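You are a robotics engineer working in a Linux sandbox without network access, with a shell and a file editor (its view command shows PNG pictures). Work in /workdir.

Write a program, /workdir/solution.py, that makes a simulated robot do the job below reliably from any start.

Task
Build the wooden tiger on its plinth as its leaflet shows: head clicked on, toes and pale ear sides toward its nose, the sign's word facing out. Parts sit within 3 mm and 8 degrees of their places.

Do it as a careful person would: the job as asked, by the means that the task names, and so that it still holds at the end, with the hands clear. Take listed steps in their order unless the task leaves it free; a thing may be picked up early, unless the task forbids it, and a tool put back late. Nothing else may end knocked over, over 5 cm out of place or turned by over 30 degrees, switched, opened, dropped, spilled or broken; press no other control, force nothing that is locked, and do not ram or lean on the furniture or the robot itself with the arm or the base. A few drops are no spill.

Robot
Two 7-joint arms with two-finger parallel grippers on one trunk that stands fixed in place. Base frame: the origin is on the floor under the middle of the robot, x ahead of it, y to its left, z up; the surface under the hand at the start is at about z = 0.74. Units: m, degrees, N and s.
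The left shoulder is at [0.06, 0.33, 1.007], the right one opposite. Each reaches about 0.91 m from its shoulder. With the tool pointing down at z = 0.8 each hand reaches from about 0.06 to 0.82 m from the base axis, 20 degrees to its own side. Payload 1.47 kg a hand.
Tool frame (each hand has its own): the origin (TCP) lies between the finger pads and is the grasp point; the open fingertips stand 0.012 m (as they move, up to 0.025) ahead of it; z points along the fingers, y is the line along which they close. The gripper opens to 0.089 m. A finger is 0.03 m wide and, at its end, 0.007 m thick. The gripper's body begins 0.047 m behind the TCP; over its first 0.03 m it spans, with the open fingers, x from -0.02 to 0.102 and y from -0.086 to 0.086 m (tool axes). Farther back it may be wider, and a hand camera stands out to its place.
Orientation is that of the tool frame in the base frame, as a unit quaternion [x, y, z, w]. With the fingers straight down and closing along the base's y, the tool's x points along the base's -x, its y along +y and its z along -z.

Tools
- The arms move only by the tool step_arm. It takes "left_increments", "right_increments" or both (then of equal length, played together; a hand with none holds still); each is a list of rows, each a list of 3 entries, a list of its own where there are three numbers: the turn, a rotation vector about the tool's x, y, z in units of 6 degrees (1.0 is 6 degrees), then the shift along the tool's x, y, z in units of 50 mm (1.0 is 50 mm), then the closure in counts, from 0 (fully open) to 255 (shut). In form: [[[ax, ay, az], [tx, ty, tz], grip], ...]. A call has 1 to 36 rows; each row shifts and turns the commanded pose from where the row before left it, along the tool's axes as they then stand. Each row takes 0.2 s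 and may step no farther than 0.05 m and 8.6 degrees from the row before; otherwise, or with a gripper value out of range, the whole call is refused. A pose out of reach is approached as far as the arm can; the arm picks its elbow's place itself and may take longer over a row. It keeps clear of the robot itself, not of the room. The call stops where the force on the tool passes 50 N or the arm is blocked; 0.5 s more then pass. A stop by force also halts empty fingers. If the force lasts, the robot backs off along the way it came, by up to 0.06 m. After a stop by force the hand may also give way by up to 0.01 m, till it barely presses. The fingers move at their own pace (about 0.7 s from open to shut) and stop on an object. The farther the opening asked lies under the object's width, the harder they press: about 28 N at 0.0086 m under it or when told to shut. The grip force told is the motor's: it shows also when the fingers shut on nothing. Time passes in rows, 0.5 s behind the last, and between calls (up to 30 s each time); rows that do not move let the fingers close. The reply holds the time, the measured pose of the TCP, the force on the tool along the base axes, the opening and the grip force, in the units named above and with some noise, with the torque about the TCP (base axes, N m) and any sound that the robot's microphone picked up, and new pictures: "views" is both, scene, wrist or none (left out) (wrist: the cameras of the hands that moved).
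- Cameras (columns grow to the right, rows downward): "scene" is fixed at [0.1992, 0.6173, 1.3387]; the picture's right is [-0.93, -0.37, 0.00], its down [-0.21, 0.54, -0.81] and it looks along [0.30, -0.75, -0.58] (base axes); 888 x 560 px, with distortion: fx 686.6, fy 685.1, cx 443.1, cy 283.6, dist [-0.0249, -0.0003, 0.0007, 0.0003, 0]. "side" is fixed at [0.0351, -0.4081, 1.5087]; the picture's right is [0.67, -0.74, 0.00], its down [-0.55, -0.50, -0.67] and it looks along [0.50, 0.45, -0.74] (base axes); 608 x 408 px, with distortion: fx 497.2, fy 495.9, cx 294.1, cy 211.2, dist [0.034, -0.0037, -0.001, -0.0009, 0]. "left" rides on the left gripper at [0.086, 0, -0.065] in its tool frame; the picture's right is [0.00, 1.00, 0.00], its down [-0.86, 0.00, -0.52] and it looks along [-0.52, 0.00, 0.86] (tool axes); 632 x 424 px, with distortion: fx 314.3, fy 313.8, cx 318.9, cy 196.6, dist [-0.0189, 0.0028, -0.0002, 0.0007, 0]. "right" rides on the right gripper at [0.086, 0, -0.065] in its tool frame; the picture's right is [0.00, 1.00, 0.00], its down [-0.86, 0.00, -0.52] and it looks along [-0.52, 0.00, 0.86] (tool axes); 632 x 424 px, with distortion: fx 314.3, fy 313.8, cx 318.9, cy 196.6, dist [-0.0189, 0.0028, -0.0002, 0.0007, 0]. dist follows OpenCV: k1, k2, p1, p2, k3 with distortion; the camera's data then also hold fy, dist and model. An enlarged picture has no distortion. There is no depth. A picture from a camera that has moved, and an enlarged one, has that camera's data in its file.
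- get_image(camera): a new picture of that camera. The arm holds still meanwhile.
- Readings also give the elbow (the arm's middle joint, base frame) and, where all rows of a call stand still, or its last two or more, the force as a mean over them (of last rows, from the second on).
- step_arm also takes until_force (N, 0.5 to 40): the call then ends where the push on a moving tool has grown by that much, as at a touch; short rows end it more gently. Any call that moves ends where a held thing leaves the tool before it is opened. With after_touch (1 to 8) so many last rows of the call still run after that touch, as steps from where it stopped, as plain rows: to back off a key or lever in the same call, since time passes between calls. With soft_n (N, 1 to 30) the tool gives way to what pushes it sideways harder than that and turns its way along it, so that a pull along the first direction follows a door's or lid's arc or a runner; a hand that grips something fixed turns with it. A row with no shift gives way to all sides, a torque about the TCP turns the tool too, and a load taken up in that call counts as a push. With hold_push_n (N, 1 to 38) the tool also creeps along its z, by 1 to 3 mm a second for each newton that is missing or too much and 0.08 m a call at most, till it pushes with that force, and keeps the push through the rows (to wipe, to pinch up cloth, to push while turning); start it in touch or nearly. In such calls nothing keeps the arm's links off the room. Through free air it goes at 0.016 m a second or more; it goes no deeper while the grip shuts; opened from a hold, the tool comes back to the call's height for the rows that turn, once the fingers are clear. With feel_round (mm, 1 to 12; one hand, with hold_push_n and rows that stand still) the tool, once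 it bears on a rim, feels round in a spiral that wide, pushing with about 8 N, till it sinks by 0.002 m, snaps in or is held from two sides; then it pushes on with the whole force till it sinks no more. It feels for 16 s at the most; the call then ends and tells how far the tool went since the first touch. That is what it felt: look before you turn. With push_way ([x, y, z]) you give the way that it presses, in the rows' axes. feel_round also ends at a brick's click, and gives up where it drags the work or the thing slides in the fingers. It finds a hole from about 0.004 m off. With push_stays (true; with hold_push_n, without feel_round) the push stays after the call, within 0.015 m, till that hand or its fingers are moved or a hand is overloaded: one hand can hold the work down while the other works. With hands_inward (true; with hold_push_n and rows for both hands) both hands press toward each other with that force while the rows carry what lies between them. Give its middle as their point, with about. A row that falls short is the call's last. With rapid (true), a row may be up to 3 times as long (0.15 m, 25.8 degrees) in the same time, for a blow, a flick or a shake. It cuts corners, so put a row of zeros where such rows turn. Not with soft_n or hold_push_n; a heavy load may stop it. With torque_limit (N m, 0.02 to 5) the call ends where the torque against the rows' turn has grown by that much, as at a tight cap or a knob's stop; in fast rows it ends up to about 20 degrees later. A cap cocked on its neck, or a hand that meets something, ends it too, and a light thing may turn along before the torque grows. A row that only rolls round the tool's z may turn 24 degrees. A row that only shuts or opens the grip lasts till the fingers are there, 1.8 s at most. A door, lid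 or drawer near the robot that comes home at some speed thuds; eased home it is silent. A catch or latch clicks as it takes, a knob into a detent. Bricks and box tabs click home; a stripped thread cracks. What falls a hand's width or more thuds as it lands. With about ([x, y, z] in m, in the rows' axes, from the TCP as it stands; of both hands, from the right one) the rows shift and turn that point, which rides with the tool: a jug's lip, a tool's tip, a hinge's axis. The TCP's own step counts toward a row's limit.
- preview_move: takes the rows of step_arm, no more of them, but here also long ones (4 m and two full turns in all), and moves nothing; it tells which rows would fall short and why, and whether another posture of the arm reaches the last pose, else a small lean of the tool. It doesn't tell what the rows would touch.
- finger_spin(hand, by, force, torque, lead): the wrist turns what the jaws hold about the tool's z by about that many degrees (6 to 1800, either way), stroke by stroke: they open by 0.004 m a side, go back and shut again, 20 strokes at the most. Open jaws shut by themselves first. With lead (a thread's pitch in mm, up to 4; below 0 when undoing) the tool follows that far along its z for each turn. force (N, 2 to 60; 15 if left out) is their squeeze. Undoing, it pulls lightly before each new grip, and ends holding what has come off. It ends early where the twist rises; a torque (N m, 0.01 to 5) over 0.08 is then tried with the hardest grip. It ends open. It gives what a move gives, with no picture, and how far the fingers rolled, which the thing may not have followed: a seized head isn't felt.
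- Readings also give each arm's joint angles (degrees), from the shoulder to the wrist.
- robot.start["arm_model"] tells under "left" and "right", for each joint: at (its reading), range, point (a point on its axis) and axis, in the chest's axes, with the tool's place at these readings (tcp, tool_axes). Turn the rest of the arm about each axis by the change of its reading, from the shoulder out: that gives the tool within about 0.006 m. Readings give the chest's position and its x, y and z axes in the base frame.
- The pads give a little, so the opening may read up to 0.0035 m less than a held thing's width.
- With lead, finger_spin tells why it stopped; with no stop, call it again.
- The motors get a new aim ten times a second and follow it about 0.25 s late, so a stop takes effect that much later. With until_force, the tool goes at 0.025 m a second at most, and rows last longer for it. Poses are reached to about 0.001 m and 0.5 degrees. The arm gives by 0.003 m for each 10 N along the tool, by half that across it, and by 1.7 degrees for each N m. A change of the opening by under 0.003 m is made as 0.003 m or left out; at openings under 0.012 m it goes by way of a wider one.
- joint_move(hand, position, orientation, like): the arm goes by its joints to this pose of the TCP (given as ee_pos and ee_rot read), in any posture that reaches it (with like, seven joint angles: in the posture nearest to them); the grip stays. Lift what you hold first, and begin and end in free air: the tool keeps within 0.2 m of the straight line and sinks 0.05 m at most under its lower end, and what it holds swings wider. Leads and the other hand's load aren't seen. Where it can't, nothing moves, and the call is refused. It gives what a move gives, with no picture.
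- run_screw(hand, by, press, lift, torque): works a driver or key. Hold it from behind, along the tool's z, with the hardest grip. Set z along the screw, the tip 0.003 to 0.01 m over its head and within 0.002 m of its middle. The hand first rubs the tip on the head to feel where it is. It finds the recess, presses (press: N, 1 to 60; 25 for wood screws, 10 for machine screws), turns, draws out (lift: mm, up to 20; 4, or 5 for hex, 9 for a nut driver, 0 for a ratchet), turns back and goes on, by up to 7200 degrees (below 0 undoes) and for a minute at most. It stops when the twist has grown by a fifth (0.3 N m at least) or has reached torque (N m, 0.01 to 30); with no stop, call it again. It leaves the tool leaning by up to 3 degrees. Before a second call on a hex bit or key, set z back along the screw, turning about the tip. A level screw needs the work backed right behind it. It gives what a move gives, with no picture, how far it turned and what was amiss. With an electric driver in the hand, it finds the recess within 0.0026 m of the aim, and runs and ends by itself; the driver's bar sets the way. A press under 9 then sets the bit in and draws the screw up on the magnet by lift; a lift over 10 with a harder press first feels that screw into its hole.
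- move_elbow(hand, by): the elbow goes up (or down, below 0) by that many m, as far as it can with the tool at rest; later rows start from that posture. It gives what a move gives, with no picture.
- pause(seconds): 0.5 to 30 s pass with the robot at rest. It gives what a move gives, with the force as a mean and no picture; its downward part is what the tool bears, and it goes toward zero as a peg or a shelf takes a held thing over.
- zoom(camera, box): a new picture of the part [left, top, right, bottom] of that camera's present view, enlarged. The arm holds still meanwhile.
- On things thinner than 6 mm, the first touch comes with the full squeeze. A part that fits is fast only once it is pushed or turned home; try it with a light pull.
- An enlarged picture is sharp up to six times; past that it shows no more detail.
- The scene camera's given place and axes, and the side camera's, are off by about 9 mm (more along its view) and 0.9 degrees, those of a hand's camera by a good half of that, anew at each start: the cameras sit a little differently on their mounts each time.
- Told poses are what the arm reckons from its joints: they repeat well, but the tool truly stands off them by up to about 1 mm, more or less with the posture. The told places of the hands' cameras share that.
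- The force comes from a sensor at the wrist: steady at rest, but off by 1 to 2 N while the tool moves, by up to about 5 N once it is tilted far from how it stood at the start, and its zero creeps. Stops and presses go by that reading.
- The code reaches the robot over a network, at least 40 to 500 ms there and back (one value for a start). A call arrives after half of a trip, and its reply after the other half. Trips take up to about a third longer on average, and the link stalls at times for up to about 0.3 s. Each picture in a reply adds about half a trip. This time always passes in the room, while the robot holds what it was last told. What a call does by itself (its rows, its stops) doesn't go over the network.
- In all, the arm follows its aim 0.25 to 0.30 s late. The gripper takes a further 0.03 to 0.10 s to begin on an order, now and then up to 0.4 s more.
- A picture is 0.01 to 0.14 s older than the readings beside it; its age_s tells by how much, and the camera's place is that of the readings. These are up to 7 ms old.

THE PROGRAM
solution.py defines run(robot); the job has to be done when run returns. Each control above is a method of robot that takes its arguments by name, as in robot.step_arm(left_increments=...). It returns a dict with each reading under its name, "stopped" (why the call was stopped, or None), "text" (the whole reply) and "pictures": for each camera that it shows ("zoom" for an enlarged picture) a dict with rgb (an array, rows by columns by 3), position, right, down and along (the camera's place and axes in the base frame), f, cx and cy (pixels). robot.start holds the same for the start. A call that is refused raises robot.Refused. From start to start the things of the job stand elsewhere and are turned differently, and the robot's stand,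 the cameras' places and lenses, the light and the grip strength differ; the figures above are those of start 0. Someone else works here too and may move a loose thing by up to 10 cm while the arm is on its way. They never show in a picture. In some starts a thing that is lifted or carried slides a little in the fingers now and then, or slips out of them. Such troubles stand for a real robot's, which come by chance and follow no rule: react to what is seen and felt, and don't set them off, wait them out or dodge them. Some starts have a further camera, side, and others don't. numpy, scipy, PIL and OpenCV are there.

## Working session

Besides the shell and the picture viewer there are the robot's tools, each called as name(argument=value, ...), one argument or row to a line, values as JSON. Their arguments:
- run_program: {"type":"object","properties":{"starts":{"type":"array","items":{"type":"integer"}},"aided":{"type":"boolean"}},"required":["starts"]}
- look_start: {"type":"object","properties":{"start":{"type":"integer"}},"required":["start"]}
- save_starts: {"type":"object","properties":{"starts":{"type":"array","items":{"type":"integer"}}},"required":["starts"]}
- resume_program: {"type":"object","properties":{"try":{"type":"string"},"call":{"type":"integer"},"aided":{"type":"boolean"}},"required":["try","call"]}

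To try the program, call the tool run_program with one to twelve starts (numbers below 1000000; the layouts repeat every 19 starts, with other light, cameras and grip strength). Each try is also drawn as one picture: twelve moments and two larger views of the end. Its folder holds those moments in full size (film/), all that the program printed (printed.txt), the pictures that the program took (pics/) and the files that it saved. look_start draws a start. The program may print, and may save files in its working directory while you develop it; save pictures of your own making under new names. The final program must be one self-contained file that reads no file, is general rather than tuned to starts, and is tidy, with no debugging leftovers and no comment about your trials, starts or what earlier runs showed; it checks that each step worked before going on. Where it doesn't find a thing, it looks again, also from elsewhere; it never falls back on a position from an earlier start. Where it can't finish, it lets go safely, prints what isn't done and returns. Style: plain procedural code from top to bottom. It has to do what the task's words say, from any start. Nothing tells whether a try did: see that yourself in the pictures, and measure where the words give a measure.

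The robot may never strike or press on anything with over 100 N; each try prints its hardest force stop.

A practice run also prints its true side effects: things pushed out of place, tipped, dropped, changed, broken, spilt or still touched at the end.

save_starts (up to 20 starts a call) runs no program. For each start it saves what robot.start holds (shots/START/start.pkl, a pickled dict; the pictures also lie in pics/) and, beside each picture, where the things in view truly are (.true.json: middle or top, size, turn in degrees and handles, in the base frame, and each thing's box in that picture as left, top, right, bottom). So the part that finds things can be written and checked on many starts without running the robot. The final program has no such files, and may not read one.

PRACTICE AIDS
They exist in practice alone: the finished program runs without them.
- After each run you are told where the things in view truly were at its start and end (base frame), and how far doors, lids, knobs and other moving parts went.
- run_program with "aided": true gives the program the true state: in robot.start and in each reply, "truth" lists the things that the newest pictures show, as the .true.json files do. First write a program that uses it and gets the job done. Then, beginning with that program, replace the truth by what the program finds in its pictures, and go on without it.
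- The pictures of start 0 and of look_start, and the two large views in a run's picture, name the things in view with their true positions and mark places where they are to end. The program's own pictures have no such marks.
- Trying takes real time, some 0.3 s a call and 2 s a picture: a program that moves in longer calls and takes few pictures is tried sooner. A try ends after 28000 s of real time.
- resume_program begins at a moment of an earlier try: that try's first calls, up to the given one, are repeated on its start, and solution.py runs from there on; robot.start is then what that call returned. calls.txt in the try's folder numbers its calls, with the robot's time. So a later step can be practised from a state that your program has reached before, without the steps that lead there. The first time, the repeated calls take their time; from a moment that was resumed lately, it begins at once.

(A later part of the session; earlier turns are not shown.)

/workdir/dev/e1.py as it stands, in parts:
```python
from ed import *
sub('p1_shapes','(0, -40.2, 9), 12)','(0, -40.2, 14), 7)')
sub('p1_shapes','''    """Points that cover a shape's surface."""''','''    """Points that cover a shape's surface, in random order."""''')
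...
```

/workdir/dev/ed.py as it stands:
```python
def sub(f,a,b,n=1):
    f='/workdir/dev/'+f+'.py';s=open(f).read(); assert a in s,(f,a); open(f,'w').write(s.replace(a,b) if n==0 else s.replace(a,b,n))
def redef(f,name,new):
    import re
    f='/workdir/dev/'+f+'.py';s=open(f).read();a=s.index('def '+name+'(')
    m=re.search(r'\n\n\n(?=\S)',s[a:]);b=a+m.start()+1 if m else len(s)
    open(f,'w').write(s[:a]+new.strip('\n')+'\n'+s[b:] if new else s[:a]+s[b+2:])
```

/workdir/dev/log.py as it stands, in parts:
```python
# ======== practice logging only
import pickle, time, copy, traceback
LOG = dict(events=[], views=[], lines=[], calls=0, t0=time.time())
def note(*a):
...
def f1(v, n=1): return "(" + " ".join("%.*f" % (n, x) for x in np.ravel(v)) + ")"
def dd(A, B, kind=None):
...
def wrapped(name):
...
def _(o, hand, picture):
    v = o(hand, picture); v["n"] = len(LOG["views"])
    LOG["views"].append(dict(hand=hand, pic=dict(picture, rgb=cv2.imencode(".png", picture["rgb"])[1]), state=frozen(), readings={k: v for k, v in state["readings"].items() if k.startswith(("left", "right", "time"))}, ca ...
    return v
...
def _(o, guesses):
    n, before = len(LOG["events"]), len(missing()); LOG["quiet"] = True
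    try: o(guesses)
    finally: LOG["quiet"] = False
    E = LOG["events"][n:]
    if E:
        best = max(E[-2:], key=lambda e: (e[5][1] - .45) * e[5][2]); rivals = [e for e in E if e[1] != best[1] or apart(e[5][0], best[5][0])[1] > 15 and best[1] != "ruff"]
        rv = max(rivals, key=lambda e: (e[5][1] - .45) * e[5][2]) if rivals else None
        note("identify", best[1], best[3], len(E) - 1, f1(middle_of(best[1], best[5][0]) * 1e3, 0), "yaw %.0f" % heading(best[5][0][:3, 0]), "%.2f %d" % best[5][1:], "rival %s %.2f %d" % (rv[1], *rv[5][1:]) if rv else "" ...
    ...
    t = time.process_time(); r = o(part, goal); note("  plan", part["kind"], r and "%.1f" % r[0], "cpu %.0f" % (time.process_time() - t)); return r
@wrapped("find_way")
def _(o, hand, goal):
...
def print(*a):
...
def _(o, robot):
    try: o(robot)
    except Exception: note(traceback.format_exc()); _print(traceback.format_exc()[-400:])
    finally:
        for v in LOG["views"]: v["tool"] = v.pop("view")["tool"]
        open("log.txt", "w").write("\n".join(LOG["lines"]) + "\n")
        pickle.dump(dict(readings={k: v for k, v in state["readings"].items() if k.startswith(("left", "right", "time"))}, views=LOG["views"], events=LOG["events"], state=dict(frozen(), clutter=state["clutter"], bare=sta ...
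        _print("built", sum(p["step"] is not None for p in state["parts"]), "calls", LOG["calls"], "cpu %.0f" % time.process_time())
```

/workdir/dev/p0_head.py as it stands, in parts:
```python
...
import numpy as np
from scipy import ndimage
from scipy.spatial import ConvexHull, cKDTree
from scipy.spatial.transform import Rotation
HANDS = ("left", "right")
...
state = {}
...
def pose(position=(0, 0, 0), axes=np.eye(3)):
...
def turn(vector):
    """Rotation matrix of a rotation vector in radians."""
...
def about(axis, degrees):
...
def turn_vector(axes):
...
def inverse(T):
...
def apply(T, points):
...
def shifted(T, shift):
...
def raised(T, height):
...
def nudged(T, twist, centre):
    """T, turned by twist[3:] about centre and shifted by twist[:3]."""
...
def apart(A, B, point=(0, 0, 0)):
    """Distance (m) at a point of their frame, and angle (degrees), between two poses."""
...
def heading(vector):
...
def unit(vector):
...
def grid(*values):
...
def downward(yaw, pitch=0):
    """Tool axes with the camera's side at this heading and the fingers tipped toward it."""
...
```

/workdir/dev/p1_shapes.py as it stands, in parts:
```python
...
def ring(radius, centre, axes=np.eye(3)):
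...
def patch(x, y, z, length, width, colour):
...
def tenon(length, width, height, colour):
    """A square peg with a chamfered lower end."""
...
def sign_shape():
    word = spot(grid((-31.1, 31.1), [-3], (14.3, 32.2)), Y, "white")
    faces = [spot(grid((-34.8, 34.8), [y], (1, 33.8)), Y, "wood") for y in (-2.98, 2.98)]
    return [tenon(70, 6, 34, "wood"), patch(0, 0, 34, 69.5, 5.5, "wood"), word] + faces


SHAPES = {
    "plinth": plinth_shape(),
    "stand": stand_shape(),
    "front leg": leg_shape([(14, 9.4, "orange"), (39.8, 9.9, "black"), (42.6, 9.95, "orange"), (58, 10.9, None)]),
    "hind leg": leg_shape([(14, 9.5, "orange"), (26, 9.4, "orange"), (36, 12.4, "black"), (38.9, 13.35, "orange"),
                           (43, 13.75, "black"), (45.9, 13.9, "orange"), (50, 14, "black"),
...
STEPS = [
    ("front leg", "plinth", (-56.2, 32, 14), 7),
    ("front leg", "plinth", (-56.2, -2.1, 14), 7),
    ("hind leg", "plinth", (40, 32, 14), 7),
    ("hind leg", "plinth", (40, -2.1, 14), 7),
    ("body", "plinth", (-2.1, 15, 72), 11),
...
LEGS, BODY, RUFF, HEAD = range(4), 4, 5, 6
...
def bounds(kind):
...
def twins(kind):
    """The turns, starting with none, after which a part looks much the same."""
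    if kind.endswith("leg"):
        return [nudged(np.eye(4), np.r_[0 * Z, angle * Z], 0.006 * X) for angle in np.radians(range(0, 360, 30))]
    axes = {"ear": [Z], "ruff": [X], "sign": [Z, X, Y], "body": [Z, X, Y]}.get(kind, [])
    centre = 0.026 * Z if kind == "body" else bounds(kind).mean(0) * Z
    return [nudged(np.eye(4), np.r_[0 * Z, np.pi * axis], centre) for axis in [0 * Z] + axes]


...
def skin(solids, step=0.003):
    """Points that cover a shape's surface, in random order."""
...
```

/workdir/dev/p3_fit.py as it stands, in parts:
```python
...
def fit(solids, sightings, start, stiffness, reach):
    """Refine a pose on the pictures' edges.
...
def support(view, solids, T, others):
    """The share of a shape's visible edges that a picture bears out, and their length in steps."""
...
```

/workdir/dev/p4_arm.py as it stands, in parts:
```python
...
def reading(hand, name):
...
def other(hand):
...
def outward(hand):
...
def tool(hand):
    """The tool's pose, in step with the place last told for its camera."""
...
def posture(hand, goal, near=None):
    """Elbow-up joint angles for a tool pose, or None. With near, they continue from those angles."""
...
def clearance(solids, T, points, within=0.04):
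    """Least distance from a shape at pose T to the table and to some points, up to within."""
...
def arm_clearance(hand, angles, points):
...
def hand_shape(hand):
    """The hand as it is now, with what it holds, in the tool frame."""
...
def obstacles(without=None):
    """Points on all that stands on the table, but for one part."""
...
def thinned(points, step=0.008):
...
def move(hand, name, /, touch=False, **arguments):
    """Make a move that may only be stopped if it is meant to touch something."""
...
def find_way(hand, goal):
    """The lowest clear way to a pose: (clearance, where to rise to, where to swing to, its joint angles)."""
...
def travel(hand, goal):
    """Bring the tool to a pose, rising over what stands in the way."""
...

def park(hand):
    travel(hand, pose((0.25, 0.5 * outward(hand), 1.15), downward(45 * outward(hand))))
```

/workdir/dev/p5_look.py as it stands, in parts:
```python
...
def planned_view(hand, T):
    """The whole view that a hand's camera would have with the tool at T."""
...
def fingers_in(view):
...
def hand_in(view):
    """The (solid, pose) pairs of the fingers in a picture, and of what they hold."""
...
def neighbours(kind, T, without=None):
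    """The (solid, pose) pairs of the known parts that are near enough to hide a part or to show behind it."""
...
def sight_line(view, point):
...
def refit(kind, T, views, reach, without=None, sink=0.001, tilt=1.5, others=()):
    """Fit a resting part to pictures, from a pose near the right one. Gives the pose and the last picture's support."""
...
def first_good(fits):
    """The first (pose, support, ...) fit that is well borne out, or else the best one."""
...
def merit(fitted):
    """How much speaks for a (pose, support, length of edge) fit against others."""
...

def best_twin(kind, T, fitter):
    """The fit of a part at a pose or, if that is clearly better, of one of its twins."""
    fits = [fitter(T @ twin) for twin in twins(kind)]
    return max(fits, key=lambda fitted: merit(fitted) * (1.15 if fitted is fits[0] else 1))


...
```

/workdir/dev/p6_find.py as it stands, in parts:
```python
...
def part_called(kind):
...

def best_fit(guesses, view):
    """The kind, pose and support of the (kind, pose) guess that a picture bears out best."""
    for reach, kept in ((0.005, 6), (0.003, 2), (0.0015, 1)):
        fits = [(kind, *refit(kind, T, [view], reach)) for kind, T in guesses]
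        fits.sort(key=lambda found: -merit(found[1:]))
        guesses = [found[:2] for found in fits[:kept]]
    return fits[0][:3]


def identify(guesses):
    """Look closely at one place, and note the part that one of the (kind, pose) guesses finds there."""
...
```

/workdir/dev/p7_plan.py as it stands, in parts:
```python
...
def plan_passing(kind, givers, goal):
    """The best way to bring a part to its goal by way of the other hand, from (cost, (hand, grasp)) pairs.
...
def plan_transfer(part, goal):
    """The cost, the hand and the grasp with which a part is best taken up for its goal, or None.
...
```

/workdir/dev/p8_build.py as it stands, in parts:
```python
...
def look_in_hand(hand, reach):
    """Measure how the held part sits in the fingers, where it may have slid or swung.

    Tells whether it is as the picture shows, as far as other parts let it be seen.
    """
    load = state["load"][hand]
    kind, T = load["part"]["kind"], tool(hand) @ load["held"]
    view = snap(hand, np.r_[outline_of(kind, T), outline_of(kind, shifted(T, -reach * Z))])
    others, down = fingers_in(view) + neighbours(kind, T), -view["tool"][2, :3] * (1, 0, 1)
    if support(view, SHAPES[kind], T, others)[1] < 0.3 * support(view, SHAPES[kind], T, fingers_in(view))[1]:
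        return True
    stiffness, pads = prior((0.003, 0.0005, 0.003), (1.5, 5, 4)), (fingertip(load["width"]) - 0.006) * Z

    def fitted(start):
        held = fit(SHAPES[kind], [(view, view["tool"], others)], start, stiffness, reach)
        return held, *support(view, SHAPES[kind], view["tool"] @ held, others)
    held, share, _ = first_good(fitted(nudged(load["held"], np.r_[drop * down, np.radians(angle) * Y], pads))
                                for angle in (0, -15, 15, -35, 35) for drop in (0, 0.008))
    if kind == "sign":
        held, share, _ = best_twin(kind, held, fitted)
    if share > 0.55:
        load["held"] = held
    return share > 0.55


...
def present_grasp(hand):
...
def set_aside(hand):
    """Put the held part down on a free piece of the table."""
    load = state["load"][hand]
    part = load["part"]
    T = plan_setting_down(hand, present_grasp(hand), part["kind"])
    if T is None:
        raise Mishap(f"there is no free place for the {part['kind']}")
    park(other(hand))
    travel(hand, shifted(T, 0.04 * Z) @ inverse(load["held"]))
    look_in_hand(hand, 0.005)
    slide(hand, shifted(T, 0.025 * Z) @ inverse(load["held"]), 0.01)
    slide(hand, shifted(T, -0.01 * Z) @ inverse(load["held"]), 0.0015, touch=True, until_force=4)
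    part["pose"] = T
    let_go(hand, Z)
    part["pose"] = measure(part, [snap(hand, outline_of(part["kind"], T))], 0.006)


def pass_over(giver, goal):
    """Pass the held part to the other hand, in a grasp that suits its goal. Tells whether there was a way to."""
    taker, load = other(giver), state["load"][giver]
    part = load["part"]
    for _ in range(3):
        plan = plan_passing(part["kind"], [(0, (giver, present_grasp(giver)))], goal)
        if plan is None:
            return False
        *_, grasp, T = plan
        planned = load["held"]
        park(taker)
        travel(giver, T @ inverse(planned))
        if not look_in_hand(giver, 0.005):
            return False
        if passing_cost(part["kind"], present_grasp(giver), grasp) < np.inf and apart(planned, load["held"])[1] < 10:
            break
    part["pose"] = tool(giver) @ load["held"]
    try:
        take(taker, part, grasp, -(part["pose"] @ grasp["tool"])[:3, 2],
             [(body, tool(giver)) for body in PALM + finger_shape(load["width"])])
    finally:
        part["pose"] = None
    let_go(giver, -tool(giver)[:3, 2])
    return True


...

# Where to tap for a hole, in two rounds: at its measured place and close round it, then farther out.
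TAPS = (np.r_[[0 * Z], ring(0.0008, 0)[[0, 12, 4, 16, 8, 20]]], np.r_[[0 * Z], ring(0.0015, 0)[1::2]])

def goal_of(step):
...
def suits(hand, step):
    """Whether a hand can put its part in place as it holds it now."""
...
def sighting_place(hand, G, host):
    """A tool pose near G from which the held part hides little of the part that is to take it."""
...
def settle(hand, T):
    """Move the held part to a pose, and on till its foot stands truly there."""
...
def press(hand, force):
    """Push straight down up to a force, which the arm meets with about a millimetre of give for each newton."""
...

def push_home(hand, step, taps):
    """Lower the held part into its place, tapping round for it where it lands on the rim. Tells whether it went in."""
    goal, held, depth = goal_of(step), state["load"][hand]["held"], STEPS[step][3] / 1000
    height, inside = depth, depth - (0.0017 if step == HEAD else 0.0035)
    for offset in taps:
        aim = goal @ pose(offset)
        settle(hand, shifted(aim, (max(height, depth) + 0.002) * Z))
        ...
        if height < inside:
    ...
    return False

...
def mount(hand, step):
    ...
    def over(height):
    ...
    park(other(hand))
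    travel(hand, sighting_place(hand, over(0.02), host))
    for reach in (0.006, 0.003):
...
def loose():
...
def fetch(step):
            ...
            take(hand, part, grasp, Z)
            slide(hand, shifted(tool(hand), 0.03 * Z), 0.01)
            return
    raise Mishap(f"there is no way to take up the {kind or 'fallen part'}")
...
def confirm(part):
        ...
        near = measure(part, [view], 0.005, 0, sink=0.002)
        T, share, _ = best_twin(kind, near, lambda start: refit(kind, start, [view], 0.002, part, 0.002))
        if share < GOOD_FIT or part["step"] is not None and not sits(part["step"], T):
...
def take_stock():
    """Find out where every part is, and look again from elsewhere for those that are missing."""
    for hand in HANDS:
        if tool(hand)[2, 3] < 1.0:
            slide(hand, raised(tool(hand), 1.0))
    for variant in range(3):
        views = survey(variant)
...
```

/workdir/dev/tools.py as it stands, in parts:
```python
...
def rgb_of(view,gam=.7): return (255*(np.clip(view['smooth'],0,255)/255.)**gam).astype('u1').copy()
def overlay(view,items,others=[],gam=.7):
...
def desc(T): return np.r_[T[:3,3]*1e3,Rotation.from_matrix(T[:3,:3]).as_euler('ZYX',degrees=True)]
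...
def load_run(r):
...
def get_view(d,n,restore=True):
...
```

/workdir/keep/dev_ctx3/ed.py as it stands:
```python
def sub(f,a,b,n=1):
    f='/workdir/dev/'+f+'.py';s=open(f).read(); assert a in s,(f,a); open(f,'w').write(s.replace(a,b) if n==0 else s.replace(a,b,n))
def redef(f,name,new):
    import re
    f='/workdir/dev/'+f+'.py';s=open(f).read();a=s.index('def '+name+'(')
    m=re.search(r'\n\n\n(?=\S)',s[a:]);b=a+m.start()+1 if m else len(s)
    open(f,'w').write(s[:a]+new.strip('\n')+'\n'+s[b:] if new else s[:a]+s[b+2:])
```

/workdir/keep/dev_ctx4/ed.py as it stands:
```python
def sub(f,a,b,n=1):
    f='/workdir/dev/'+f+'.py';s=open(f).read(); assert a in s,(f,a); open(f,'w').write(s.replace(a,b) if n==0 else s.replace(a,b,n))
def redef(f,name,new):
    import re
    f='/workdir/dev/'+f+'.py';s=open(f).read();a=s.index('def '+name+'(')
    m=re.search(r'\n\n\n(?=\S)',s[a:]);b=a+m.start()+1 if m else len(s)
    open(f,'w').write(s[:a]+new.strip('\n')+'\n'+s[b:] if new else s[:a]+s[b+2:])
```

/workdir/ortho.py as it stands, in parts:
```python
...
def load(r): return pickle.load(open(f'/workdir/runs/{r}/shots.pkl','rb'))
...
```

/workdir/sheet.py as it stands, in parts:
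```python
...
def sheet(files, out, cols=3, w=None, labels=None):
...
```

```bash
cd /workdir; export OMP_NUM_THREADS=1; python dev/v.py 017_start9:149,151,153,155,169,171
```

```text
(no output)
```

View /workdir/pics/a.png

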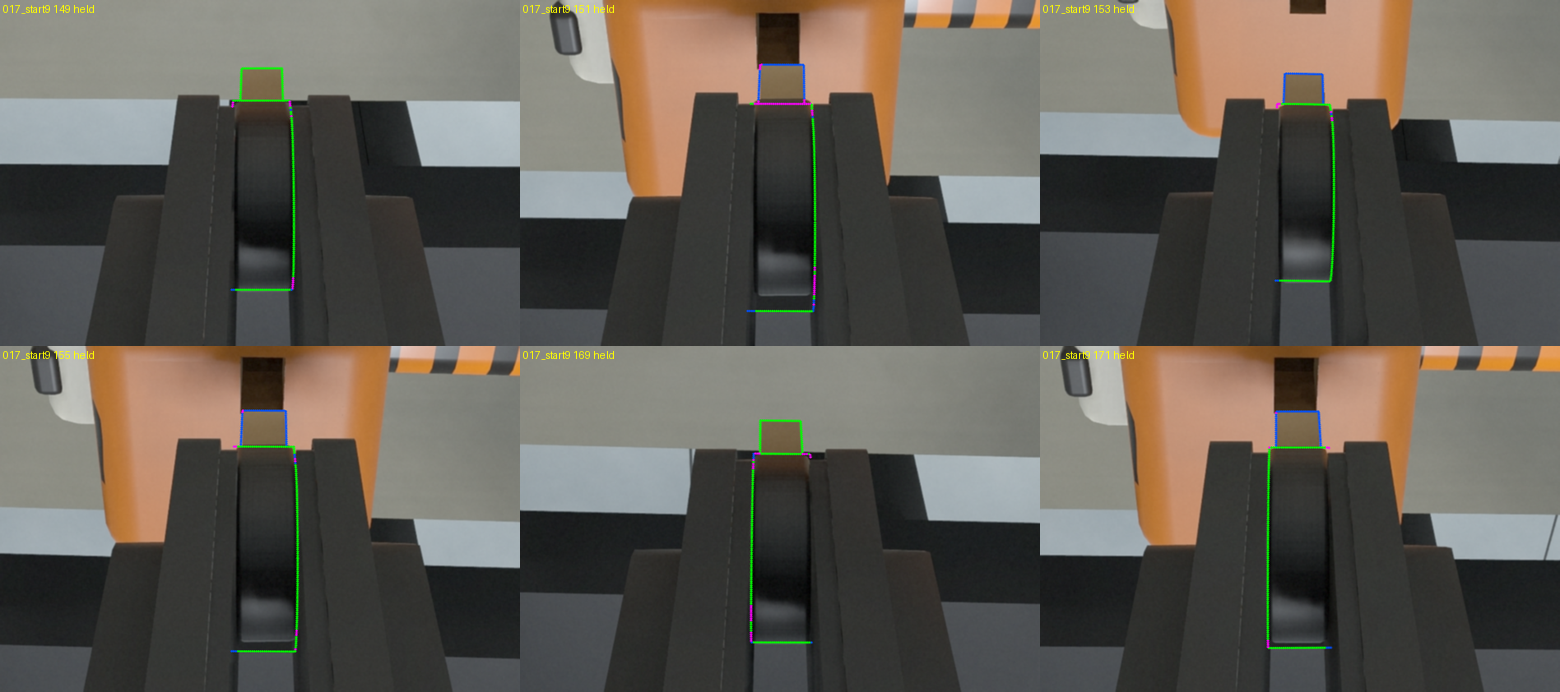

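```bash
cd /workdir/dev; PYTHONPATH=. python - <<'EOF'
from ed import *
sub('p8_build','''    def fitted(start):
        held = fit(SHAPES[kind], [(view, view["tool"], others)], start, stiffness, reach)
        return held, *support(view, SHAPES[kind], view["tool"] @ held, others)
    held, share, _ = first_good(fitted(nudged(load["held"], np.r_[drop * down, np.radians(angle) * Y], pads))
                                for angle in (0, -15, 15, -35, 35) for drop in (0, 0.008))
''','''    def fitted(start, within=0.001):
        held = fit(SHAPES[kind], [(view, view["tool"], others)], start, stiffness, within)
        return held, *support(view, SHAPES[kind], view["tool"] @ held, others)
    stayed = fitted(load["held"])
    moved = first_good(fitted(nudged(load["held"], np.r_[drop * down, np.radians(angle) * Y], pads), reach)
                       for angle in (0, -15, 15, -35, 35) for drop in (0, 0.008))
    held, share, _ = moved if moved[1] > stayed[1] + 0.03 else stayed
''')
EOF
cd /workdir; cat > dev/t_hand.py <<'EOF'
exec(open('/workdir/dev/env.py').read())
import re
for r in sys.argv[1:]:
    d=load_run(r);L=open(f'/workdir/runs/{r}/log.txt').read();o=[]
    for m in re.finditer(r'in hand \[(\d+)\] (\(.*?\))(\(.*?\)) (\S+)',L):
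        n=int(m[1]);v=get_view(d,n);h=v['hand'];ld=state['load'][h];k=ld['part']['kind'];A=ld['held']
        snap=lambda *a:v; tool=lambda h:v['tool']
        old=d['views'][min(n+1,len(d['views'])-1)]['state']['load'][h]
        ok=look_in_hand(h,.003 if re.search(r'measure \w+ \[%d, '%(n+1),L) else .006);c=bounds(k).mean(0)*(1,1,0)
        if old and old['part']['kind']==k:
            e=apart(old['held'],ld['held'],c)
            if e[0]>.0007: o.append('%s[%d] old %.1f new %.1f'%(k,n,apart(A,old['held'],c)[0]*1e3,apart(A,ld['held'],c)[0]*1e3))
    print(r,len(re.findall('in hand',L)),'; '.join(o),flush=True)
EOF
export OMP_NUM_THREADS=1; (python dev/t_hand.py 017_start9 017_start7 017_start12 > /tmp/a.txt 2>&1 & python dev/t_hand.py 015_start5 016_start8 017_start18 > /tmp/b.txt 2>&1; wait); cut -c1-700 /tmp/a.txt /tmp/b.txt
cat > /tmp/st.py <<'EOF'
exec(open('/workdir/dev/env.py').read())
for r in sorted(glob.glob('/workdir/runs/01[5-7]*/log.pkl')):
    r=r.split('/')[-2];d=load_run(r);E=[e for e in d['events'] if e[1]=='stand'];n=E[0][3][0];E=[e for e in E if e[3]==[n]];v=get_view(d,n)
    T=max(E[-2:],key=lambda e:merit(e[5]))[5][0];F=pose(axes=about(Z,180))
    print(r,n,['%.2f %d'%refit('stand',U,[v],w)[1:] for U in (T,T@F) for w in (.0015,.004)],np.round([heading(e[2][:3,0]) for e in E[:14]]))
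EOF
python /tmp/st.py
```

```text
017_start9 38 ruff[107] old 0.0 new 5.6; ear[151] old 5.4 new 2.1; ear[153] old 5.6 new 4.8; ear[159] old 5.6 new 2.3; ear[163] old 5.8 new 2.3
017_start7 31 
017_start12 12 
015_start5 44 sign[228] old 0.3 new 34.8
016_start8 85 
017_start18 4 
015_start0 11 ['0.86 791', '0.86 791', '0.72 793', '0.73 793'] [ 110.  -70.  130.   90.  -90.  -50.  150. -110.   70.  -30. -130.  170.   50. -170.]
015_start5 11 ['0.88 1145', '0.88 1145', '0.75 1139', '0.75 1139'] [-120.   60. -100.   80. -140.  -70.   40.  100. -160.  -10.  180.   20.  120. -120.]
016_start0 11 ['0.85 794', '0.85 794', '0.71 794', '0.71 794'] [ 110.  -70.  130.   90.  -90.  150.  -50. -110.   70.  -30.  170. -170.  -10. -130.]
016_start8 11 ['0.86 1166', '0.86 1166', '0.73 1163', '0.73 1163'] [  80. -100.  100.  -80.   60. -120.  -60.  120.  -40. -140.   40.  140. -160.   20.]
017_start12 11 ['0.83 1006', '0.83 1006', '0.69 1001', '0.69 1001'] [ 100.  -80.  -60.  120. -100.  -40.   80.  140. -120.   60.  160. -140.   30.  -20.]
017_start18 11 ['0.86 1154', '0.87 1153', '0.73 1151', '0.73 1151'] [  80. -100.   60.  100. -120.  -80.  120.  -60.  -40.   40.  140. -160. -140.   20.]
017_start7 11 ['0.73 1031', '0.73 1031', '0.86 1033', '0.86 1033'] [ 100.  -80.  -60.  120.  -40. -100.  140.   80.  -20. -120.   60.  160. -140.  180.]
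017_start9 11 ['0.85 1182', '0.85 1182', '0.73 1176', '0.73 1176'] [ -80.  100.  -60.  120. -100.  -40.   80.  140. -120.  -20.   60.  160. -140.  180.]
```

```bash
cd /workdir; export OMP_NUM_THREADS=1; cat > /tmp/h2.py <<'EOF'
exec(open('/workdir/dev/env.py').read())
ims=[];lab=[]
for r,ns in (('017_start9',(107,151,159,163)),('015_start5',(228,229))):
    d=load_run(r)
    for n in ns:
        v=get_view(d,n);h=v['hand'];ld=state['load'][h]
        if not ld: ims.append(rgb_of(v));lab.append('no load');continue
        k=ld['part']['kind'];A=ld['held']
        snap=lambda *a:v; tool=lambda h:v['tool'];print(r,n,look_in_hand(h,.003),desc(inverse(A)@ld['held']))
        ims.append(overlay(v,[(SHAPES[k],v['tool']@ld['held'])],fingers_in(v)+neighbours(k,v['tool']@A)));lab.append('%s %d'%(r,n))
sheet(ims,'/workdir/pics/a.png',3,520,lab)
EOF
python /tmp/h2.py; grep -E "\[10[5-9]\]|10[5-9]," runs/017_start9/log.txt | cut -c1-120; grep -E -A12 "\[22[5-6]\]" runs/015_start5/log.txt | cut -c1-120 | head -24
```

```text
017_start9 107 False [0. 0. 0. 0. 0. 0.]
017_start9 151 True [-0.05 -1.23 -1.76 -0.29  0.18  0.83]
017_start9 159 True [ 0.06 -1.33 -1.89  0.77  0.32  0.78]
017_start9 163 True [ 0.05 -1.32 -1.87  0.61  0.34  0.81]
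015_start5 228 True [   0.9    -0.99   34.8  -179.17    0.26 -179.91]
[316 574s]   in hand [105] (-0.5 0.1 0.0)(-0.8 -0.4 0.0) 0.77
[317 574s]   measure body [106] (0.2 -0.2 0.1)(0.1 -0.1 -0.1) 0.87 1578 
[321 578s]   in hand [107] (0.0 0.0 0.0)(0.0 0.0 0.0) 0.47
[325 582s]   in hand [108] (-0.4 -0.0 -5.5)(0.6 -0.4 0.2) 0.70
[326 582s]   in hand [109] (0.1 -0.0 -0.1)(0.1 0.1 0.1) 0.74
[712 1355s]   measure sign [225] (-0.1 0.2 -0.4)(-0.6 0.2 0.1) 0.96 570 
[715 1359s]   measure sign [225, 226] (-0.1 0.1 -0.3)(0.1 0.4 0.0) 0.94 716 
[717 1362s]   gap 34.0 of 34.0
[719 1364s]   in hand [227] (0.2 0.2 -0.1)(0.3 -0.1 0.4) 0.83 618
[719 1364s] PASS right
[721 1372s]   in hand [228] (0.0 -0.2 -0.3)(0.2 0.1 0.3) 0.88 647
[721 1372s] take left sign (0 -5 36) slant 60 cost 0.2
[724 1377s]   measure sign [229] (1.5 -3.1 0.9)(0.5 0.2 0.3) 0.94 1449 
[727 1381s]   measure sign [229, 230] (-0.1 0.4 0.1)(0.1 -0.0 -0.1) 0.95 1560 
[728 1384s]   gap 70.0 of 70.0
[730 1386s]   passed True
[731 1389s] REFUSED joint_move {'hand': 'left', 'position': [0.33657823122276775, 0.1477089566956977, 0.9459810345176148
[731 1389s] PRINT Taking stock, since a move was refused: it found no way there; nothing moved.
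```

View /workdir/pics/a.png

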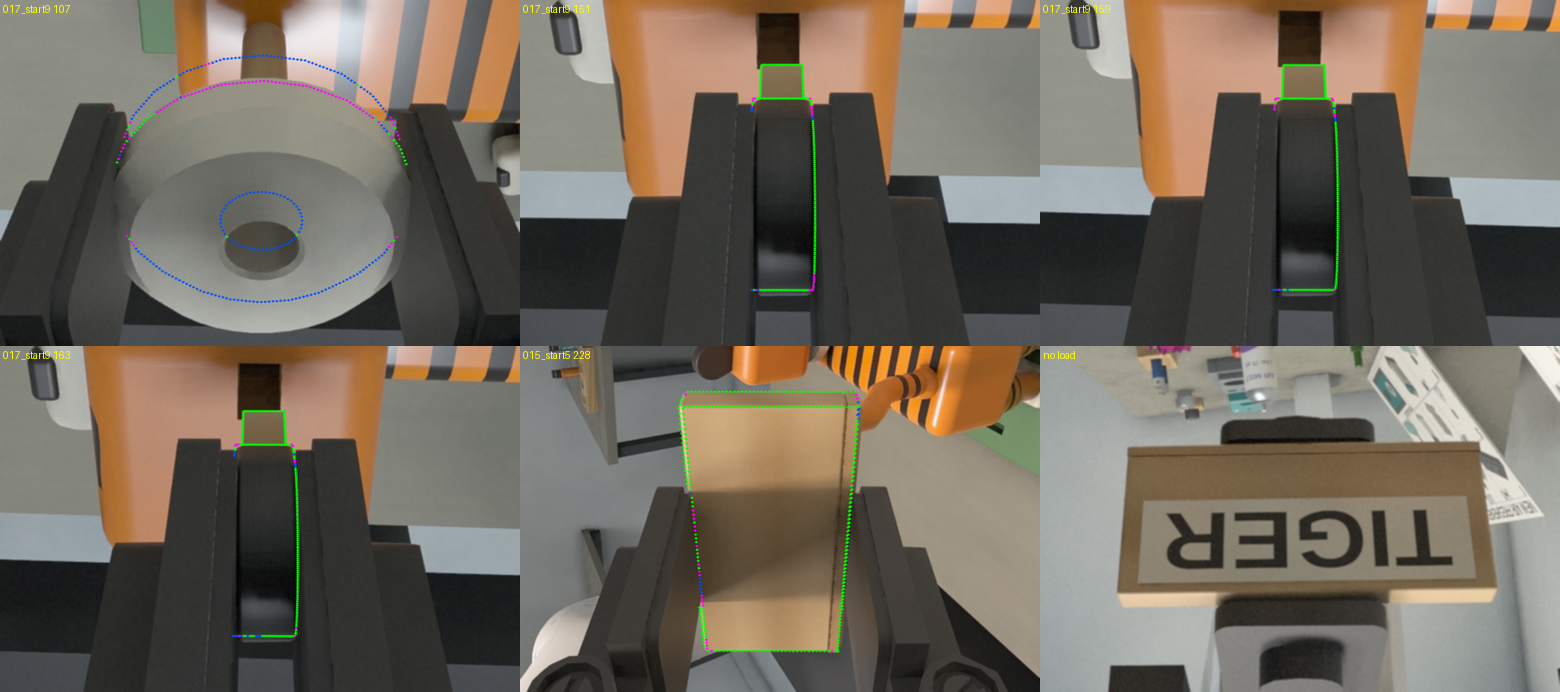

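```bash
cd /workdir; export OMP_NUM_THREADS=1; cat > dev/t_tap.py <<'EOF'
exec(open('/workdir/dev/env.py').read())
import re
D={k:d for k,_,_,d in STEPS}
for r in sys.argv[1:]:
    d=load_run(r);L=open(f'/workdir/runs/{r}/log.txt').read().split('\n');o=[]
    for i,l in enumerate(L):
        m=re.search(r'\] push (.*) home',l)
        if not m: continue
        k=m[1];n=int(re.search(r'\[(\d+)',L[i-1].split('measure')[1])[1]);taps=[]
        for j in range(i+1,len(L)):
            t=re.search(r"'until_f': 4\} rel \((.*?)\)",L[j])
            if t: taps.append(np.array(t[1].split(),float))
            if 'pushed' in L[j] or 'PRINT' in L[j]: break
        v=get_view(d,n);ld=state['load'][v['hand']];s=sight_line(v,(v['tool']@ld['held'])[:3,3]);w=unit(s*(1,1,0));ratio=np.linalg.norm(s[:2])/s[2]
        if len(taps)>1:
            dl=taps[0][2]-D[k];ok=taps[-1][2]<D[k]-3 or k=='head'
            o.append('%s n%d d%+.1f pred %+.1f %s'%(k,len(taps),dl,dl*ratio,'found along %+.1f across %+.1f'%(taps[-1]@w,np.cross(w,taps[-1])[2]) if ok else 'MISS'))
        else: o.append(k[0])
    print(r,' | '.join(o))
EOF
python dev/t_tap.py 015_start0 015_start5 016_start0 016_start8 017_start7 017_start9 017_start12 017_start18
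```

```text
015_start0 f | front leg n4 d-0.5 pred -0.4 found along +0.2 across +1.0 | h | hind leg n2 d+0.1 pred +0.1 found along +0.4 across -0.6
015_start5 f | f | hind leg n3 d+0.1 pred +0.1 found along +0.8 across -0.3 | h | b | r | h | e | ear n2 d+0.3 pred +0.2 found along +1.2 across -0.0 | tail n3 d-0.9 pred -0.4 found along +0.5 across +0.2 | sign n2 d+0.5 pred +1.0 found along +0.3 across +0.8
016_start0 f | front leg n2 d+0.0 pred +0.0 found along +0.5 across +0.2 | h | hind leg n4 d+1.3 pred +0.9 found along +0.5 across +0.3 | body n7 d+1.4 pred +1.0 MISS | b | r | h | e
016_start8 front leg n3 d-0.1 pred -0.1 found along -0.5 across -0.3 | front leg n5 d-0.1 pred -0.1 found along +0.3 across +0.2 | hind leg n4 d+1.4 pred +1.0 found along +1.0 across +0.1 | h | body n2 d+0.8 pred +0.6 found along +1.7 across +0.1 | r | h | ear n2 d-1.7 pred -1.5 found along +0.0 across -0.4
017_start7 f | f | h | hind leg n2 d+1.1 pred +0.7 found along +0.1 across +0.3 | h | body n2 d-0.5 pred -0.4 found along -0.5 across +0.1 | r | h | e | e | t | sign n6 d-1.1 pred -0.5 found along +0.7 across +0.9
017_start9 f | f | h | hind leg n2 d+0.2 pred +0.1 found along +0.4 across -0.7 | body n2 d+0.1 pred +0.1 found along +1.4 across -0.0 | r | h | ear n7 d+4.6 pred +3.6 MISS | ear n13 d+4.2 pred +3.4 MISS | ear n7 d+5.2 pred +4.1 MISS | ear n13 d+5.3 pred +4.2 MISS | ear n4 d+2.7 pred +2.2 found along +1.0 across -0.3 | e | t | sign n2 d+0.6 pred +1.7 found along +0.9 across +0.3
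017_start12 f | f | h | hind leg n2 d+0.8 pred +0.6 found along +0.5 across +0.7 | body n7 d+0.2 pred +0.2 MISS | b
017_start18 front leg n3 d-0.8 pred -0.5 found along +0.7 across +0.5
```

```bash
cd /workdir/dev; PYTHONPATH=. python - <<'EOF'
from ed import *
sub('p0_head','from scipy import ndimage\n','from scipy import ndimage, sparse\n')
redef('p4_arm','slide','''
def follow(hand, poses, **options):
    """Move the tool through poses, one to a row."""
    steps = [inverse(A) @ B for A, B in zip([tool(hand)] + poses, poses)]
    rows = [[(np.degrees(turn_vector(step[:3, :3])) / 6).tolist(), (step[:3, 3] / 0.05).tolist(), state["counts"][hand]]
            for step in steps]
    return move(hand, "step_arm", **{f"{hand}_increments": rows}, **options)


def slide(hand, goal, step=0.04, **options):
    """Move the tool straight to a pose, in rows of at most step."""
    start = tool(hand)
    shift, spin = goal[:3, 3] - start[:3, 3], turn_vector(start[:3, :3].T @ goal[:3, :3])
    count = int(np.clip(np.ceil(max(np.linalg.norm(shift) / step, np.degrees(np.linalg.norm(spin)) / 7)), 1, 36))
    shares = np.arange(1, count + 1) / count
    return follow(hand, [pose(start[:3, 3] + shift * k, start[:3, :3] @ turn(spin * k)) for k in shares], **options)
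''')
sub('p4_arm','''def park(hand):''','''def height_map(points, half, empty):
    """The height of the highest point in each centimetre cell, out to half cells from the origin."""
    cells = np.round(points[:, :2] / 0.01).astype(int) + half
    inside = ((cells >= 0) & (cells <= 2 * half)).all(1)
    heights = np.full((2 * half + 1, 2 * half + 1), empty)
    np.maximum.at(heights, tuple(cells[inside].T), points[inside, 2])
    return heights


def low_way(hand, end):
    """Places for the tool, turned as it is, that lead to over a point, round things rather than over them."""
    here, span = tool(hand)[:3, 3], np.arange(-60, 61) * 0.01
    tops = height_map(obstacles() - here * (1, 1, 0), 60, state["table"])
    underside = height_map(here - apply(tool(hand), skin(hand_shape(hand), 0.006)), 20, -1.0)
    heights = ndimage.grey_dilation(ndimage.maximum_filter(tops, 5), structure=underside) + 0.015
    places = np.c_[grid(span, span) + here[:2], np.maximum(heights.ravel(), here[2])]
    toll = places[:, 2] - here[2] + 0.02 + cKDTree(state["bare"][:, :2]).query(places[:, :2])[0]
    cells = cKDTree(places[:, :2])
    a, b = cells.query_pairs(0.023, output_type="ndarray").T
    costs = sparse.csr_matrix((np.linalg.norm(places[a] - places[b], axis=1) * (toll[a] + toll[b]), (a, b)))
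    costs.resize(len(places), len(places))
    first, last = cells.query([here[:2], end[:2]])[1]
    onward, way = sparse.csgraph.dijkstra(costs, False, last, True)[1], [first]
    while way[-1] != last:
        way.append(onward[way[-1]])
    return np.r_[[here], places[way]]


def carry(hand, goal):
    """Bring a held part to a pose, low over the table for as far as can be, so that it never has far to fall."""
    way, poses = low_way(hand, goal[:3, 3]), []
    run = np.r_[0, np.cumsum(np.linalg.norm(np.diff(way, axis=0), axis=1))]
    angles, points = reading(hand, "joint angles"), thinned(obstacles())
    for distance in np.arange(0.025, run[-1], 0.025)[:36]:
        G = pose([np.interp(distance, run, values) for values in way.T], tool(hand)[:3, :3])
        angles = posture(hand, G, angles)
        if angles is None or arm_clearance(hand, angles, points) < 0.015:
            break
        if G[2, 3] > goal[2, 3] and np.linalg.norm((G - goal)[:2, 3]) < 0.1:
            break
        poses.append(G)
    if poses:
        follow(hand, poses)
    travel(hand, goal)


def park(hand):''')
sub('p8_build','''    travel(hand, shifted(T, 0.04 * Z) @ inverse(load["held"]))''','''    carry(hand, shifted(T, 0.04 * Z) @ inverse(load["held"]))''')
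sub('p8_build','travel(giver, T @ inverse(planned))','carry(giver, T @ inverse(planned))')
sub('p8_build','travel(hand, sighting_place(hand, over(0.02), host))','carry(hand, sighting_place(hand, over(0.02), host))')
sub('p8_build','slide(hand, shifted(tool(hand), 0.03 * Z), 0.01)\n            return','slide(hand, shifted(tool(hand), 0.02 * Z), 0.01)\n            return')
# twins
redef('p5_look','best_twin','''
def by_its_word(view, T, others):
    """The sign's pose, turned so that its word lies where a picture shows it, if it does."""
    plate, word = SHAPES["sign"][:2]
    poses = [T @ twin for twin in twins("sign")]
    return max(poses, key=lambda U: max(0.6, support(view, [word], U, others + [(plate, U)])[0]))


def best_twin(kind, T, view, without=None, bias=1.0):
    """The fit of a resting part at a pose or, if that is better by more than bias, of one of its twins."""
    starts = [T @ twin for twin in twins(kind)]
    if kind == "sign":
        starts = [by_its_word(view, T, hand_in(view) + neighbours(kind, T, without))]
    fits = [refit(kind, start, [view], 0.003, without, 0.002) for start in starts]
    return max(fits, key=lambda fitted: merit(fitted) * (bias if fitted is fits[0] else 1))
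''')
sub('p1_shapes','[tenon(70, 6, 34, "wood"), patch(0, 0, 34, 69.5, 5.5, "wood"), word] + faces','[tenon(70, 6, 34, "wood"), word, patch(0, 0, 34, 69.5, 5.5, "wood")] + faces')
sub('p1_shapes','axes = {"ear": [Z], "ruff": [X], "sign": [Z, X, Y], "body": [Z, X, Y]}.get(kind, [])','axes = {"head": [], "tail": [], "ruff": [X], "sign": [Z, X, Y], "body": [Z, X, Y]}.get(kind, [Z])')
sub('p8_build','best_twin(kind, near, lambda start: refit(kind, start, [view], 0.002, part, 0.002))','best_twin(kind, near, view, part, 1.15)')
sub('p8_build','''    if kind == "sign":
        held, share, _ = best_twin(kind, held, fitted)
''','''    if kind == "sign":
        held, share, _ = fitted(inverse(view["tool"]) @ by_its_word(view, view["tool"] @ held, others))
''')
redef('p6_find','best_fit','''
def best_fit(guesses, view):
    """The kind, pose and support that come of the (kind, pose) guess that a picture bears out best."""
    for reach, kept in ((0.005, 6), (0.003, 6), (0.0015, 6)):
        fits = [(kind, *refit(kind, T, [view], reach)) for kind, T in guesses]
        fits.sort(key=lambda found: -merit(found[1:]))
        guesses = [found[:2] for found in fits[:kept]]
    fits = [(kind, *best_twin(kind, T, view)) for kind, T in dict(guesses[::-1]).items()]
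    return max(fits, key=lambda found: merit(found[1:]))[:3]
''')
sub('p6_find','''    for reach, kept in ((0.005, 6), (0.003, 6), (0.0015, 6)):
        fits = [(kind, *refit(kind, T, [view], reach)) for kind, T in guesses]
        fits.sort(key=lambda found: -merit(found[1:]))
        guesses = [found[:2] for found in fits[:kept]]
''','''    for reach in (0.005, 0.003):
        fits = [(kind, *refit(kind, T, [view], reach)) for kind, T in guesses]
        guesses = [found[:2] for found in sorted(fits, key=lambda found: -merit(found[1:]))[:6]]
''')
# depth by touch
redef('p8_build','push_home','''
def correct_depth(hand, excess):
    """Note that the held part hangs lower than it seemed to. Pictures err along the camera's line of sight."""
    load = state["load"][hand]
    T = tool(hand) @ load["held"]
    sight = sight_line(planned_view(hand, tool(hand)), T[:3, 3])
    way = np.r_[sight[:2] / max(sight[2], np.linalg.norm(sight[:2])), 1]
    load["held"] = inverse(tool(hand)) @ shifted(T, -excess * way)


def push_home(hand, step, taps):
    """Lower the held part into its place, tapping round for it where it lands on the rim. Tells whether it went in."""
    goal, load, depth = goal_of(step), state["load"][hand], STEPS[step][3] / 1000
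    inside = depth - (0.0017 if step == HEAD else 0.0035)

    def height():
        return (tool(hand) @ load["held"] - goal)[2, 3]

    def tap(offset, top):
        aim = goal @ pose(offset)
        settle(hand, shifted(aim, (top + 0.002) * Z))
        slide(hand, shifted(aim, -0.003 * Z) @ inverse(load["held"]), 0.0007, touch=True, until_force=4)
    tap(0 * Z, depth)
    if depth + 0.0018 < height() < depth + 0.009:
        correct_depth(hand, height() - depth - 0.0007)
        tap(0 * Z, height())
    for offset in taps:
        if height() > inside:
            tap(offset, max(height(), depth))
    if step != HEAD and 0.001 < height() < inside:
        press(hand, 8)
    return height() < (inside if step == HEAD else 0.003)
''')
sub('p8_build','''# Where to tap for a hole, in two rounds: at its measured place and close round it, then farther out.
TAPS = (np.r_[[0 * Z], ring(0.0008, 0)[[0, 12, 4, 16, 8, 20]]], np.r_[[0 * Z], ring(0.0015, 0)[1::2]])''','''# Where to tap for a hole that is not quite at its measured place, in two rounds: close round it, then farther out.
TAPS = (ring(0.0008, 0)[[0, 12, 4, 16, 8, 20]], ring(0.0015, 0)[1::2])''')
sub('p8_build','''    for hand in HANDS:
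        if tool(hand)[2, 3] < 1.0:
            slide(hand, raised(tool(hand), 1.0))
''','''    for hand in 2 * HANDS:
        if tool(hand)[2, 3] < 0.99:
            slide(hand, raised(tool(hand), 1.0), touch=True)
''')
# logger: keep no pictures in memory, note the peak
sub('log','view=v, truth','view=v if len(LOG["views"]) < 12 else dict(tool=v["tool"]), truth')
sub('log','"cpu %.0f" % time.process_time())','"cpu %.0f" % time.process_time(), "MB %d" % (resource.getrusage(0).ru_maxrss / 1024))')
sub('log','import pickle, time, copy, traceback','import pickle, time, copy, traceback, resource')
sub('log','''@wrapped("find_way")''','''@wrapped("follow")
def _(o, hand, poses, **k):
    if state["load"][hand] and len(poses) > 3 and not k and np.linalg.norm((poses[-1] - poses[0])[:2, 3]) > .02:
        r = o(hand, poses); note("  low way", f1([(G[2, 3] - poses[0][2, 3]) * 1e3 for G in poses], 0), "off", dd(poses[-1], tool(hand))); return r
    return o(hand, poses, **k)
@wrapped("correct_depth")
def _(o, hand, e): note("  DEPTH %.1f" % (e * 1e3)); o(hand, e)
@wrapped("find_way")''')
sub('log','''best = max(E[-2:], key''','''best = max(E[-24:], key''')
EOF
cd /workdir; cat > dev/t_carry.py <<'EOF'
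exec(open('/workdir/dev/env.py').read())
import resource
for r in sys.argv[1:]:
    d=load_run(r);n=[i for i,v in enumerate(d['views']) if all(p['pose'] is not None for p in v['state']['parts'])][0];get_view(d,n);print(r)
    for i,(kind,hk,_,depth) in enumerate(STEPS):
        goal=goal_of(i)
        (c,hand,g),p=min([(pl,p) for p in loose() if p['kind']==kind and (pl:=plan_transfer(p,goal))],key=lambda x:x[0][0])
        G=shifted(p['pose']@g['tool'],.02*Z);state['load'][hand]=dict(part=p,held=inverse(g['tool']),width=g['width'],opening=g['opening']);state['opening'][hand]=g['width'];p['pose']=None
        state['readings'][hand+'_joint angles']=posture(hand,G);tool=lambda h:G;state['readings'][other(hand)+'_joint angles']=posture(other(hand),pose((0.25, -0.5 * outward(hand), 1.15), downward(-45 * outward(hand))))
        if suits(hand,i): E=sighting_place(hand,shifted(goal,(depth/1e3+.02)*Z)@g['tool'],part_called(hk))
        else: E=plan_passing(kind,[(0,(hand,present_grasp(hand)))],goal);E=E and E[-1]@g['tool']
        if E is not None:
            old=find_way(hand,E);got=[];follow=lambda h,P:got.extend(P);travel=lambda *a:0;t=time.time();carry(hand,E);t=time.time()-t
            pts=obstacles();room=min([clearance(hand_shape(hand),P,pts) for P in got] or [0])
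            print('  %-9s dist %3.0f old h %3.0f goal h %3.0f left %3.0f room %2.0f %.1fs'%(kind,np.linalg.norm((E-G)[:2,3])*1e3,(old[1]-G)[2,3]*1e3,(E-G)[2,3]*1e3,np.linalg.norm((E-(got or [G])[-1])[:2,3])*1e3,room*1e3,t),[int((P-G)[2,3]*1e3) for P in got])
        state['load'][hand]=None;p['pose'],p['step']=goal,i;p['seat']=inverse(part_called('plinth')['pose'])@goal
print(resource.getrusage(0).ru_maxrss/1024)
EOF
export OMP_NUM_THREADS=1; (python dev/t_carry.py 017_start18 017_start9 > /tmp/a.txt 2>&1 & python dev/t_carry.py 017_start12 > /tmp/b.txt 2>&1; wait); cut -c1-170 /tmp/a.txt /tmp/b.txt
```

```text
017_start18
  front leg dist 178 old h  30 goal h  30 left  19 room 15 0.1s [14, 14, 14, 14, 14, 15, 15]
  front leg dist 303 old h  60 goal h  90 left  16 room 13 0.1s [0, 0, 0, 0, 0, 0, 0, 1, 15, 31, 53, 70, 76, 76]
  hind leg  dist 150 old h  30 goal h  30 left  13 room 15 0.1s [25, 46, 23, 0, 0, 2, 14, 14, 15]
  hind leg  dist 233 old h  60 goal h  89 left  26 room 15 0.1s [0, 0, 0, 0, 11, 26, 46, 67, 76, 76]
  body      dist  88 old h   0 goal h  91 left  16 room 21 0.1s [0, 0, 4]
  ruff      dist 265 old h  30 goal h 217 left  23 room 13 0.1s [0, 0, 0, 11, 25, 30, 34, 51, 72, 94, 115, 115, 116, 136]
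  head      dist 337 old h  60 goal h 161 left  13 room 10 0.1s [25, 50, 74, 51, 27, 7, 0, 0, 0, 0, 0, 2, 20, 23, 36, 60, 84, 108, 119, 119, 126, 137]
  ear       dist 330 old h  90 goal h 188 left  16 room 13 0.1s [5, 4, 2, 2, 2, 1, 0, 0, 0, 5, 18, 37, 58, 80, 102, 126, 150, 168, 173]
  ear       dist 365 old h  30 goal h 218 left  19 room 15 0.1s [6, 6, 7, 4, 4, 4, 0, 0, 0, 0, 0, 7, 25, 43, 56, 79, 99, 117, 137, 159, 179, 193]
  tail      dist 106 old h  90 goal h 214 left  12 room 13 0.1s [6, 20, 27, 33, 57, 81, 105]
  sign      dist 297 old h  90 goal h  87 left  17 room 15 0.1s [7, 5, 0, 0, 0, 0, 0, 0, 0, 0, 0, 0]
017_start9
  front leg dist 152 old h  30 goal h  30 left  10 room 15 0.1s [6, 16, 16, 16, 16, 15]
  front leg dist 167 old h  30 goal h  30 left  26 room 15 0.1s [1, 15, 15, 15, 15, 16]
  hind leg  dist  91 old h  30 goal h  31 left   9 room 15 0.1s [15, 16, 16, 16]
  hind leg  dist 300 old h  60 goal h  91 left   9 room 13 0.1s [0, 0, 0, 0, 0, 0, 0, 0, 6, 15, 16, 22, 40, 62]
  body      dist 296 old h   0 goal h  92 left   4 room 15 0.1s [0, 0, 0, 0, 1, 14, 14, 14, 14, 14, 14, 15, 37, 60]
  ruff      dist 321 old h  30 goal h 188 left   6 room 15 0.2s [0, 0, 3, 7, 6, 8, 8, 8, 8, 0, 0, 0, 0, 0, 0, 0, 0, 0, 0, 0, 0, 0, 0, 0, 1, 2, 2, 2, 23, 46, 62, 82, 104, 
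  head      dist 118 old h   0 goal h 161 left  15 room 21 0.1s [0, 0, 2, 18, 39]
  ear       dist 284 old h 150 goal h 189 left  15 room 11 0.1s [13, 27, 27, 19, 7, 2, 0, 1, 11, 11, 12, 20, 41, 60, 71, 94, 118, 142, 163, 174]
  ear       dist 232 old h  60 goal h 219 left   7 room 11 0.1s [5, 5, 5, 4, 1, 0, 10, 11, 11, 13, 33, 54, 76, 92, 115, 138, 159, 175, 188]
  tail      dist  81 old h 210 goal h 220 left   7 room  7 0.1s [25, 50, 74, 99, 122, 124, 123, 123]
  sign      dist 259 old h 210 goal h  88 left   6 room 15 0.1s [7, 7, 0, 0, 0, 0, 0, 0, 0, 0, 4, 21, 44, 68]
418.41796875
017_start12
  front leg dist 196 old h  30 goal h  29 left   6 room 15 0.1s [25, 33, 14, 13, 13, 13, 13, 13, 13, 13]
  front leg dist 247 old h  60 goal h  59 left   6 room 15 0.1s [11, 11, 11, 12, 14, 14, 14, 14, 14, 29, 52]
  hind leg  dist 196 old h  90 goal h  29 left  17 room 15 0.1s [5, 0, 0, 0, 0, 11, 14, 14, 17]
  hind leg  dist 141 old h  60 goal h  89 left  18 room 15 0.1s [0, 11, 14, 14, 37, 60, 74]
  body      dist 355 old h  90 goal h  91 left   8 room 15 0.1s [0, 0, 0, 0, 0, 5, 14, 14, 14, 15, 33, 41, 41, 41, 41, 41, 41]
  ruff      dist 204 old h  90 goal h 188 left  14 room 15 0.1s [0, 0, 18, 37, 54, 76, 99, 115, 115, 115, 129, 142]
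  head      dist 191 old h  60 goal h 189 left   4 room 15 0.1s [0, 6, 29, 52, 74, 95, 114, 129, 137, 143, 144]
  ear       dist 157 old h 150 goal h 188 left   8 room 15 0.1s [19, 39, 62, 84, 104, 121, 144, 164, 173, 173]
  ear       dist 122 old h 150 goal h 218 left  19 room 14 0.1s [25, 50, 74, 99, 117, 137, 157, 176, 195, 197]
  tail      dist 324 old h 150 goal h 214 left   4 room 12 0.1s [3, 3, 3, 3, 3, 3, 3, 3, 3, 10, 22, 22, 24, 41, 63, 85, 108, 121, 123, 138, 150, 168]
  sign      dist 318 old h 210 goal h  86 left  20 room 15 0.2s [8, 8, 7, 5, 0, 0, 0, 0, 0, 0, 0, 0, 0, 0, 0, 0, 0, 0, 0, 0, 0, 0, 0, 0, 0, 0, 12, 13]
321.57421875
```

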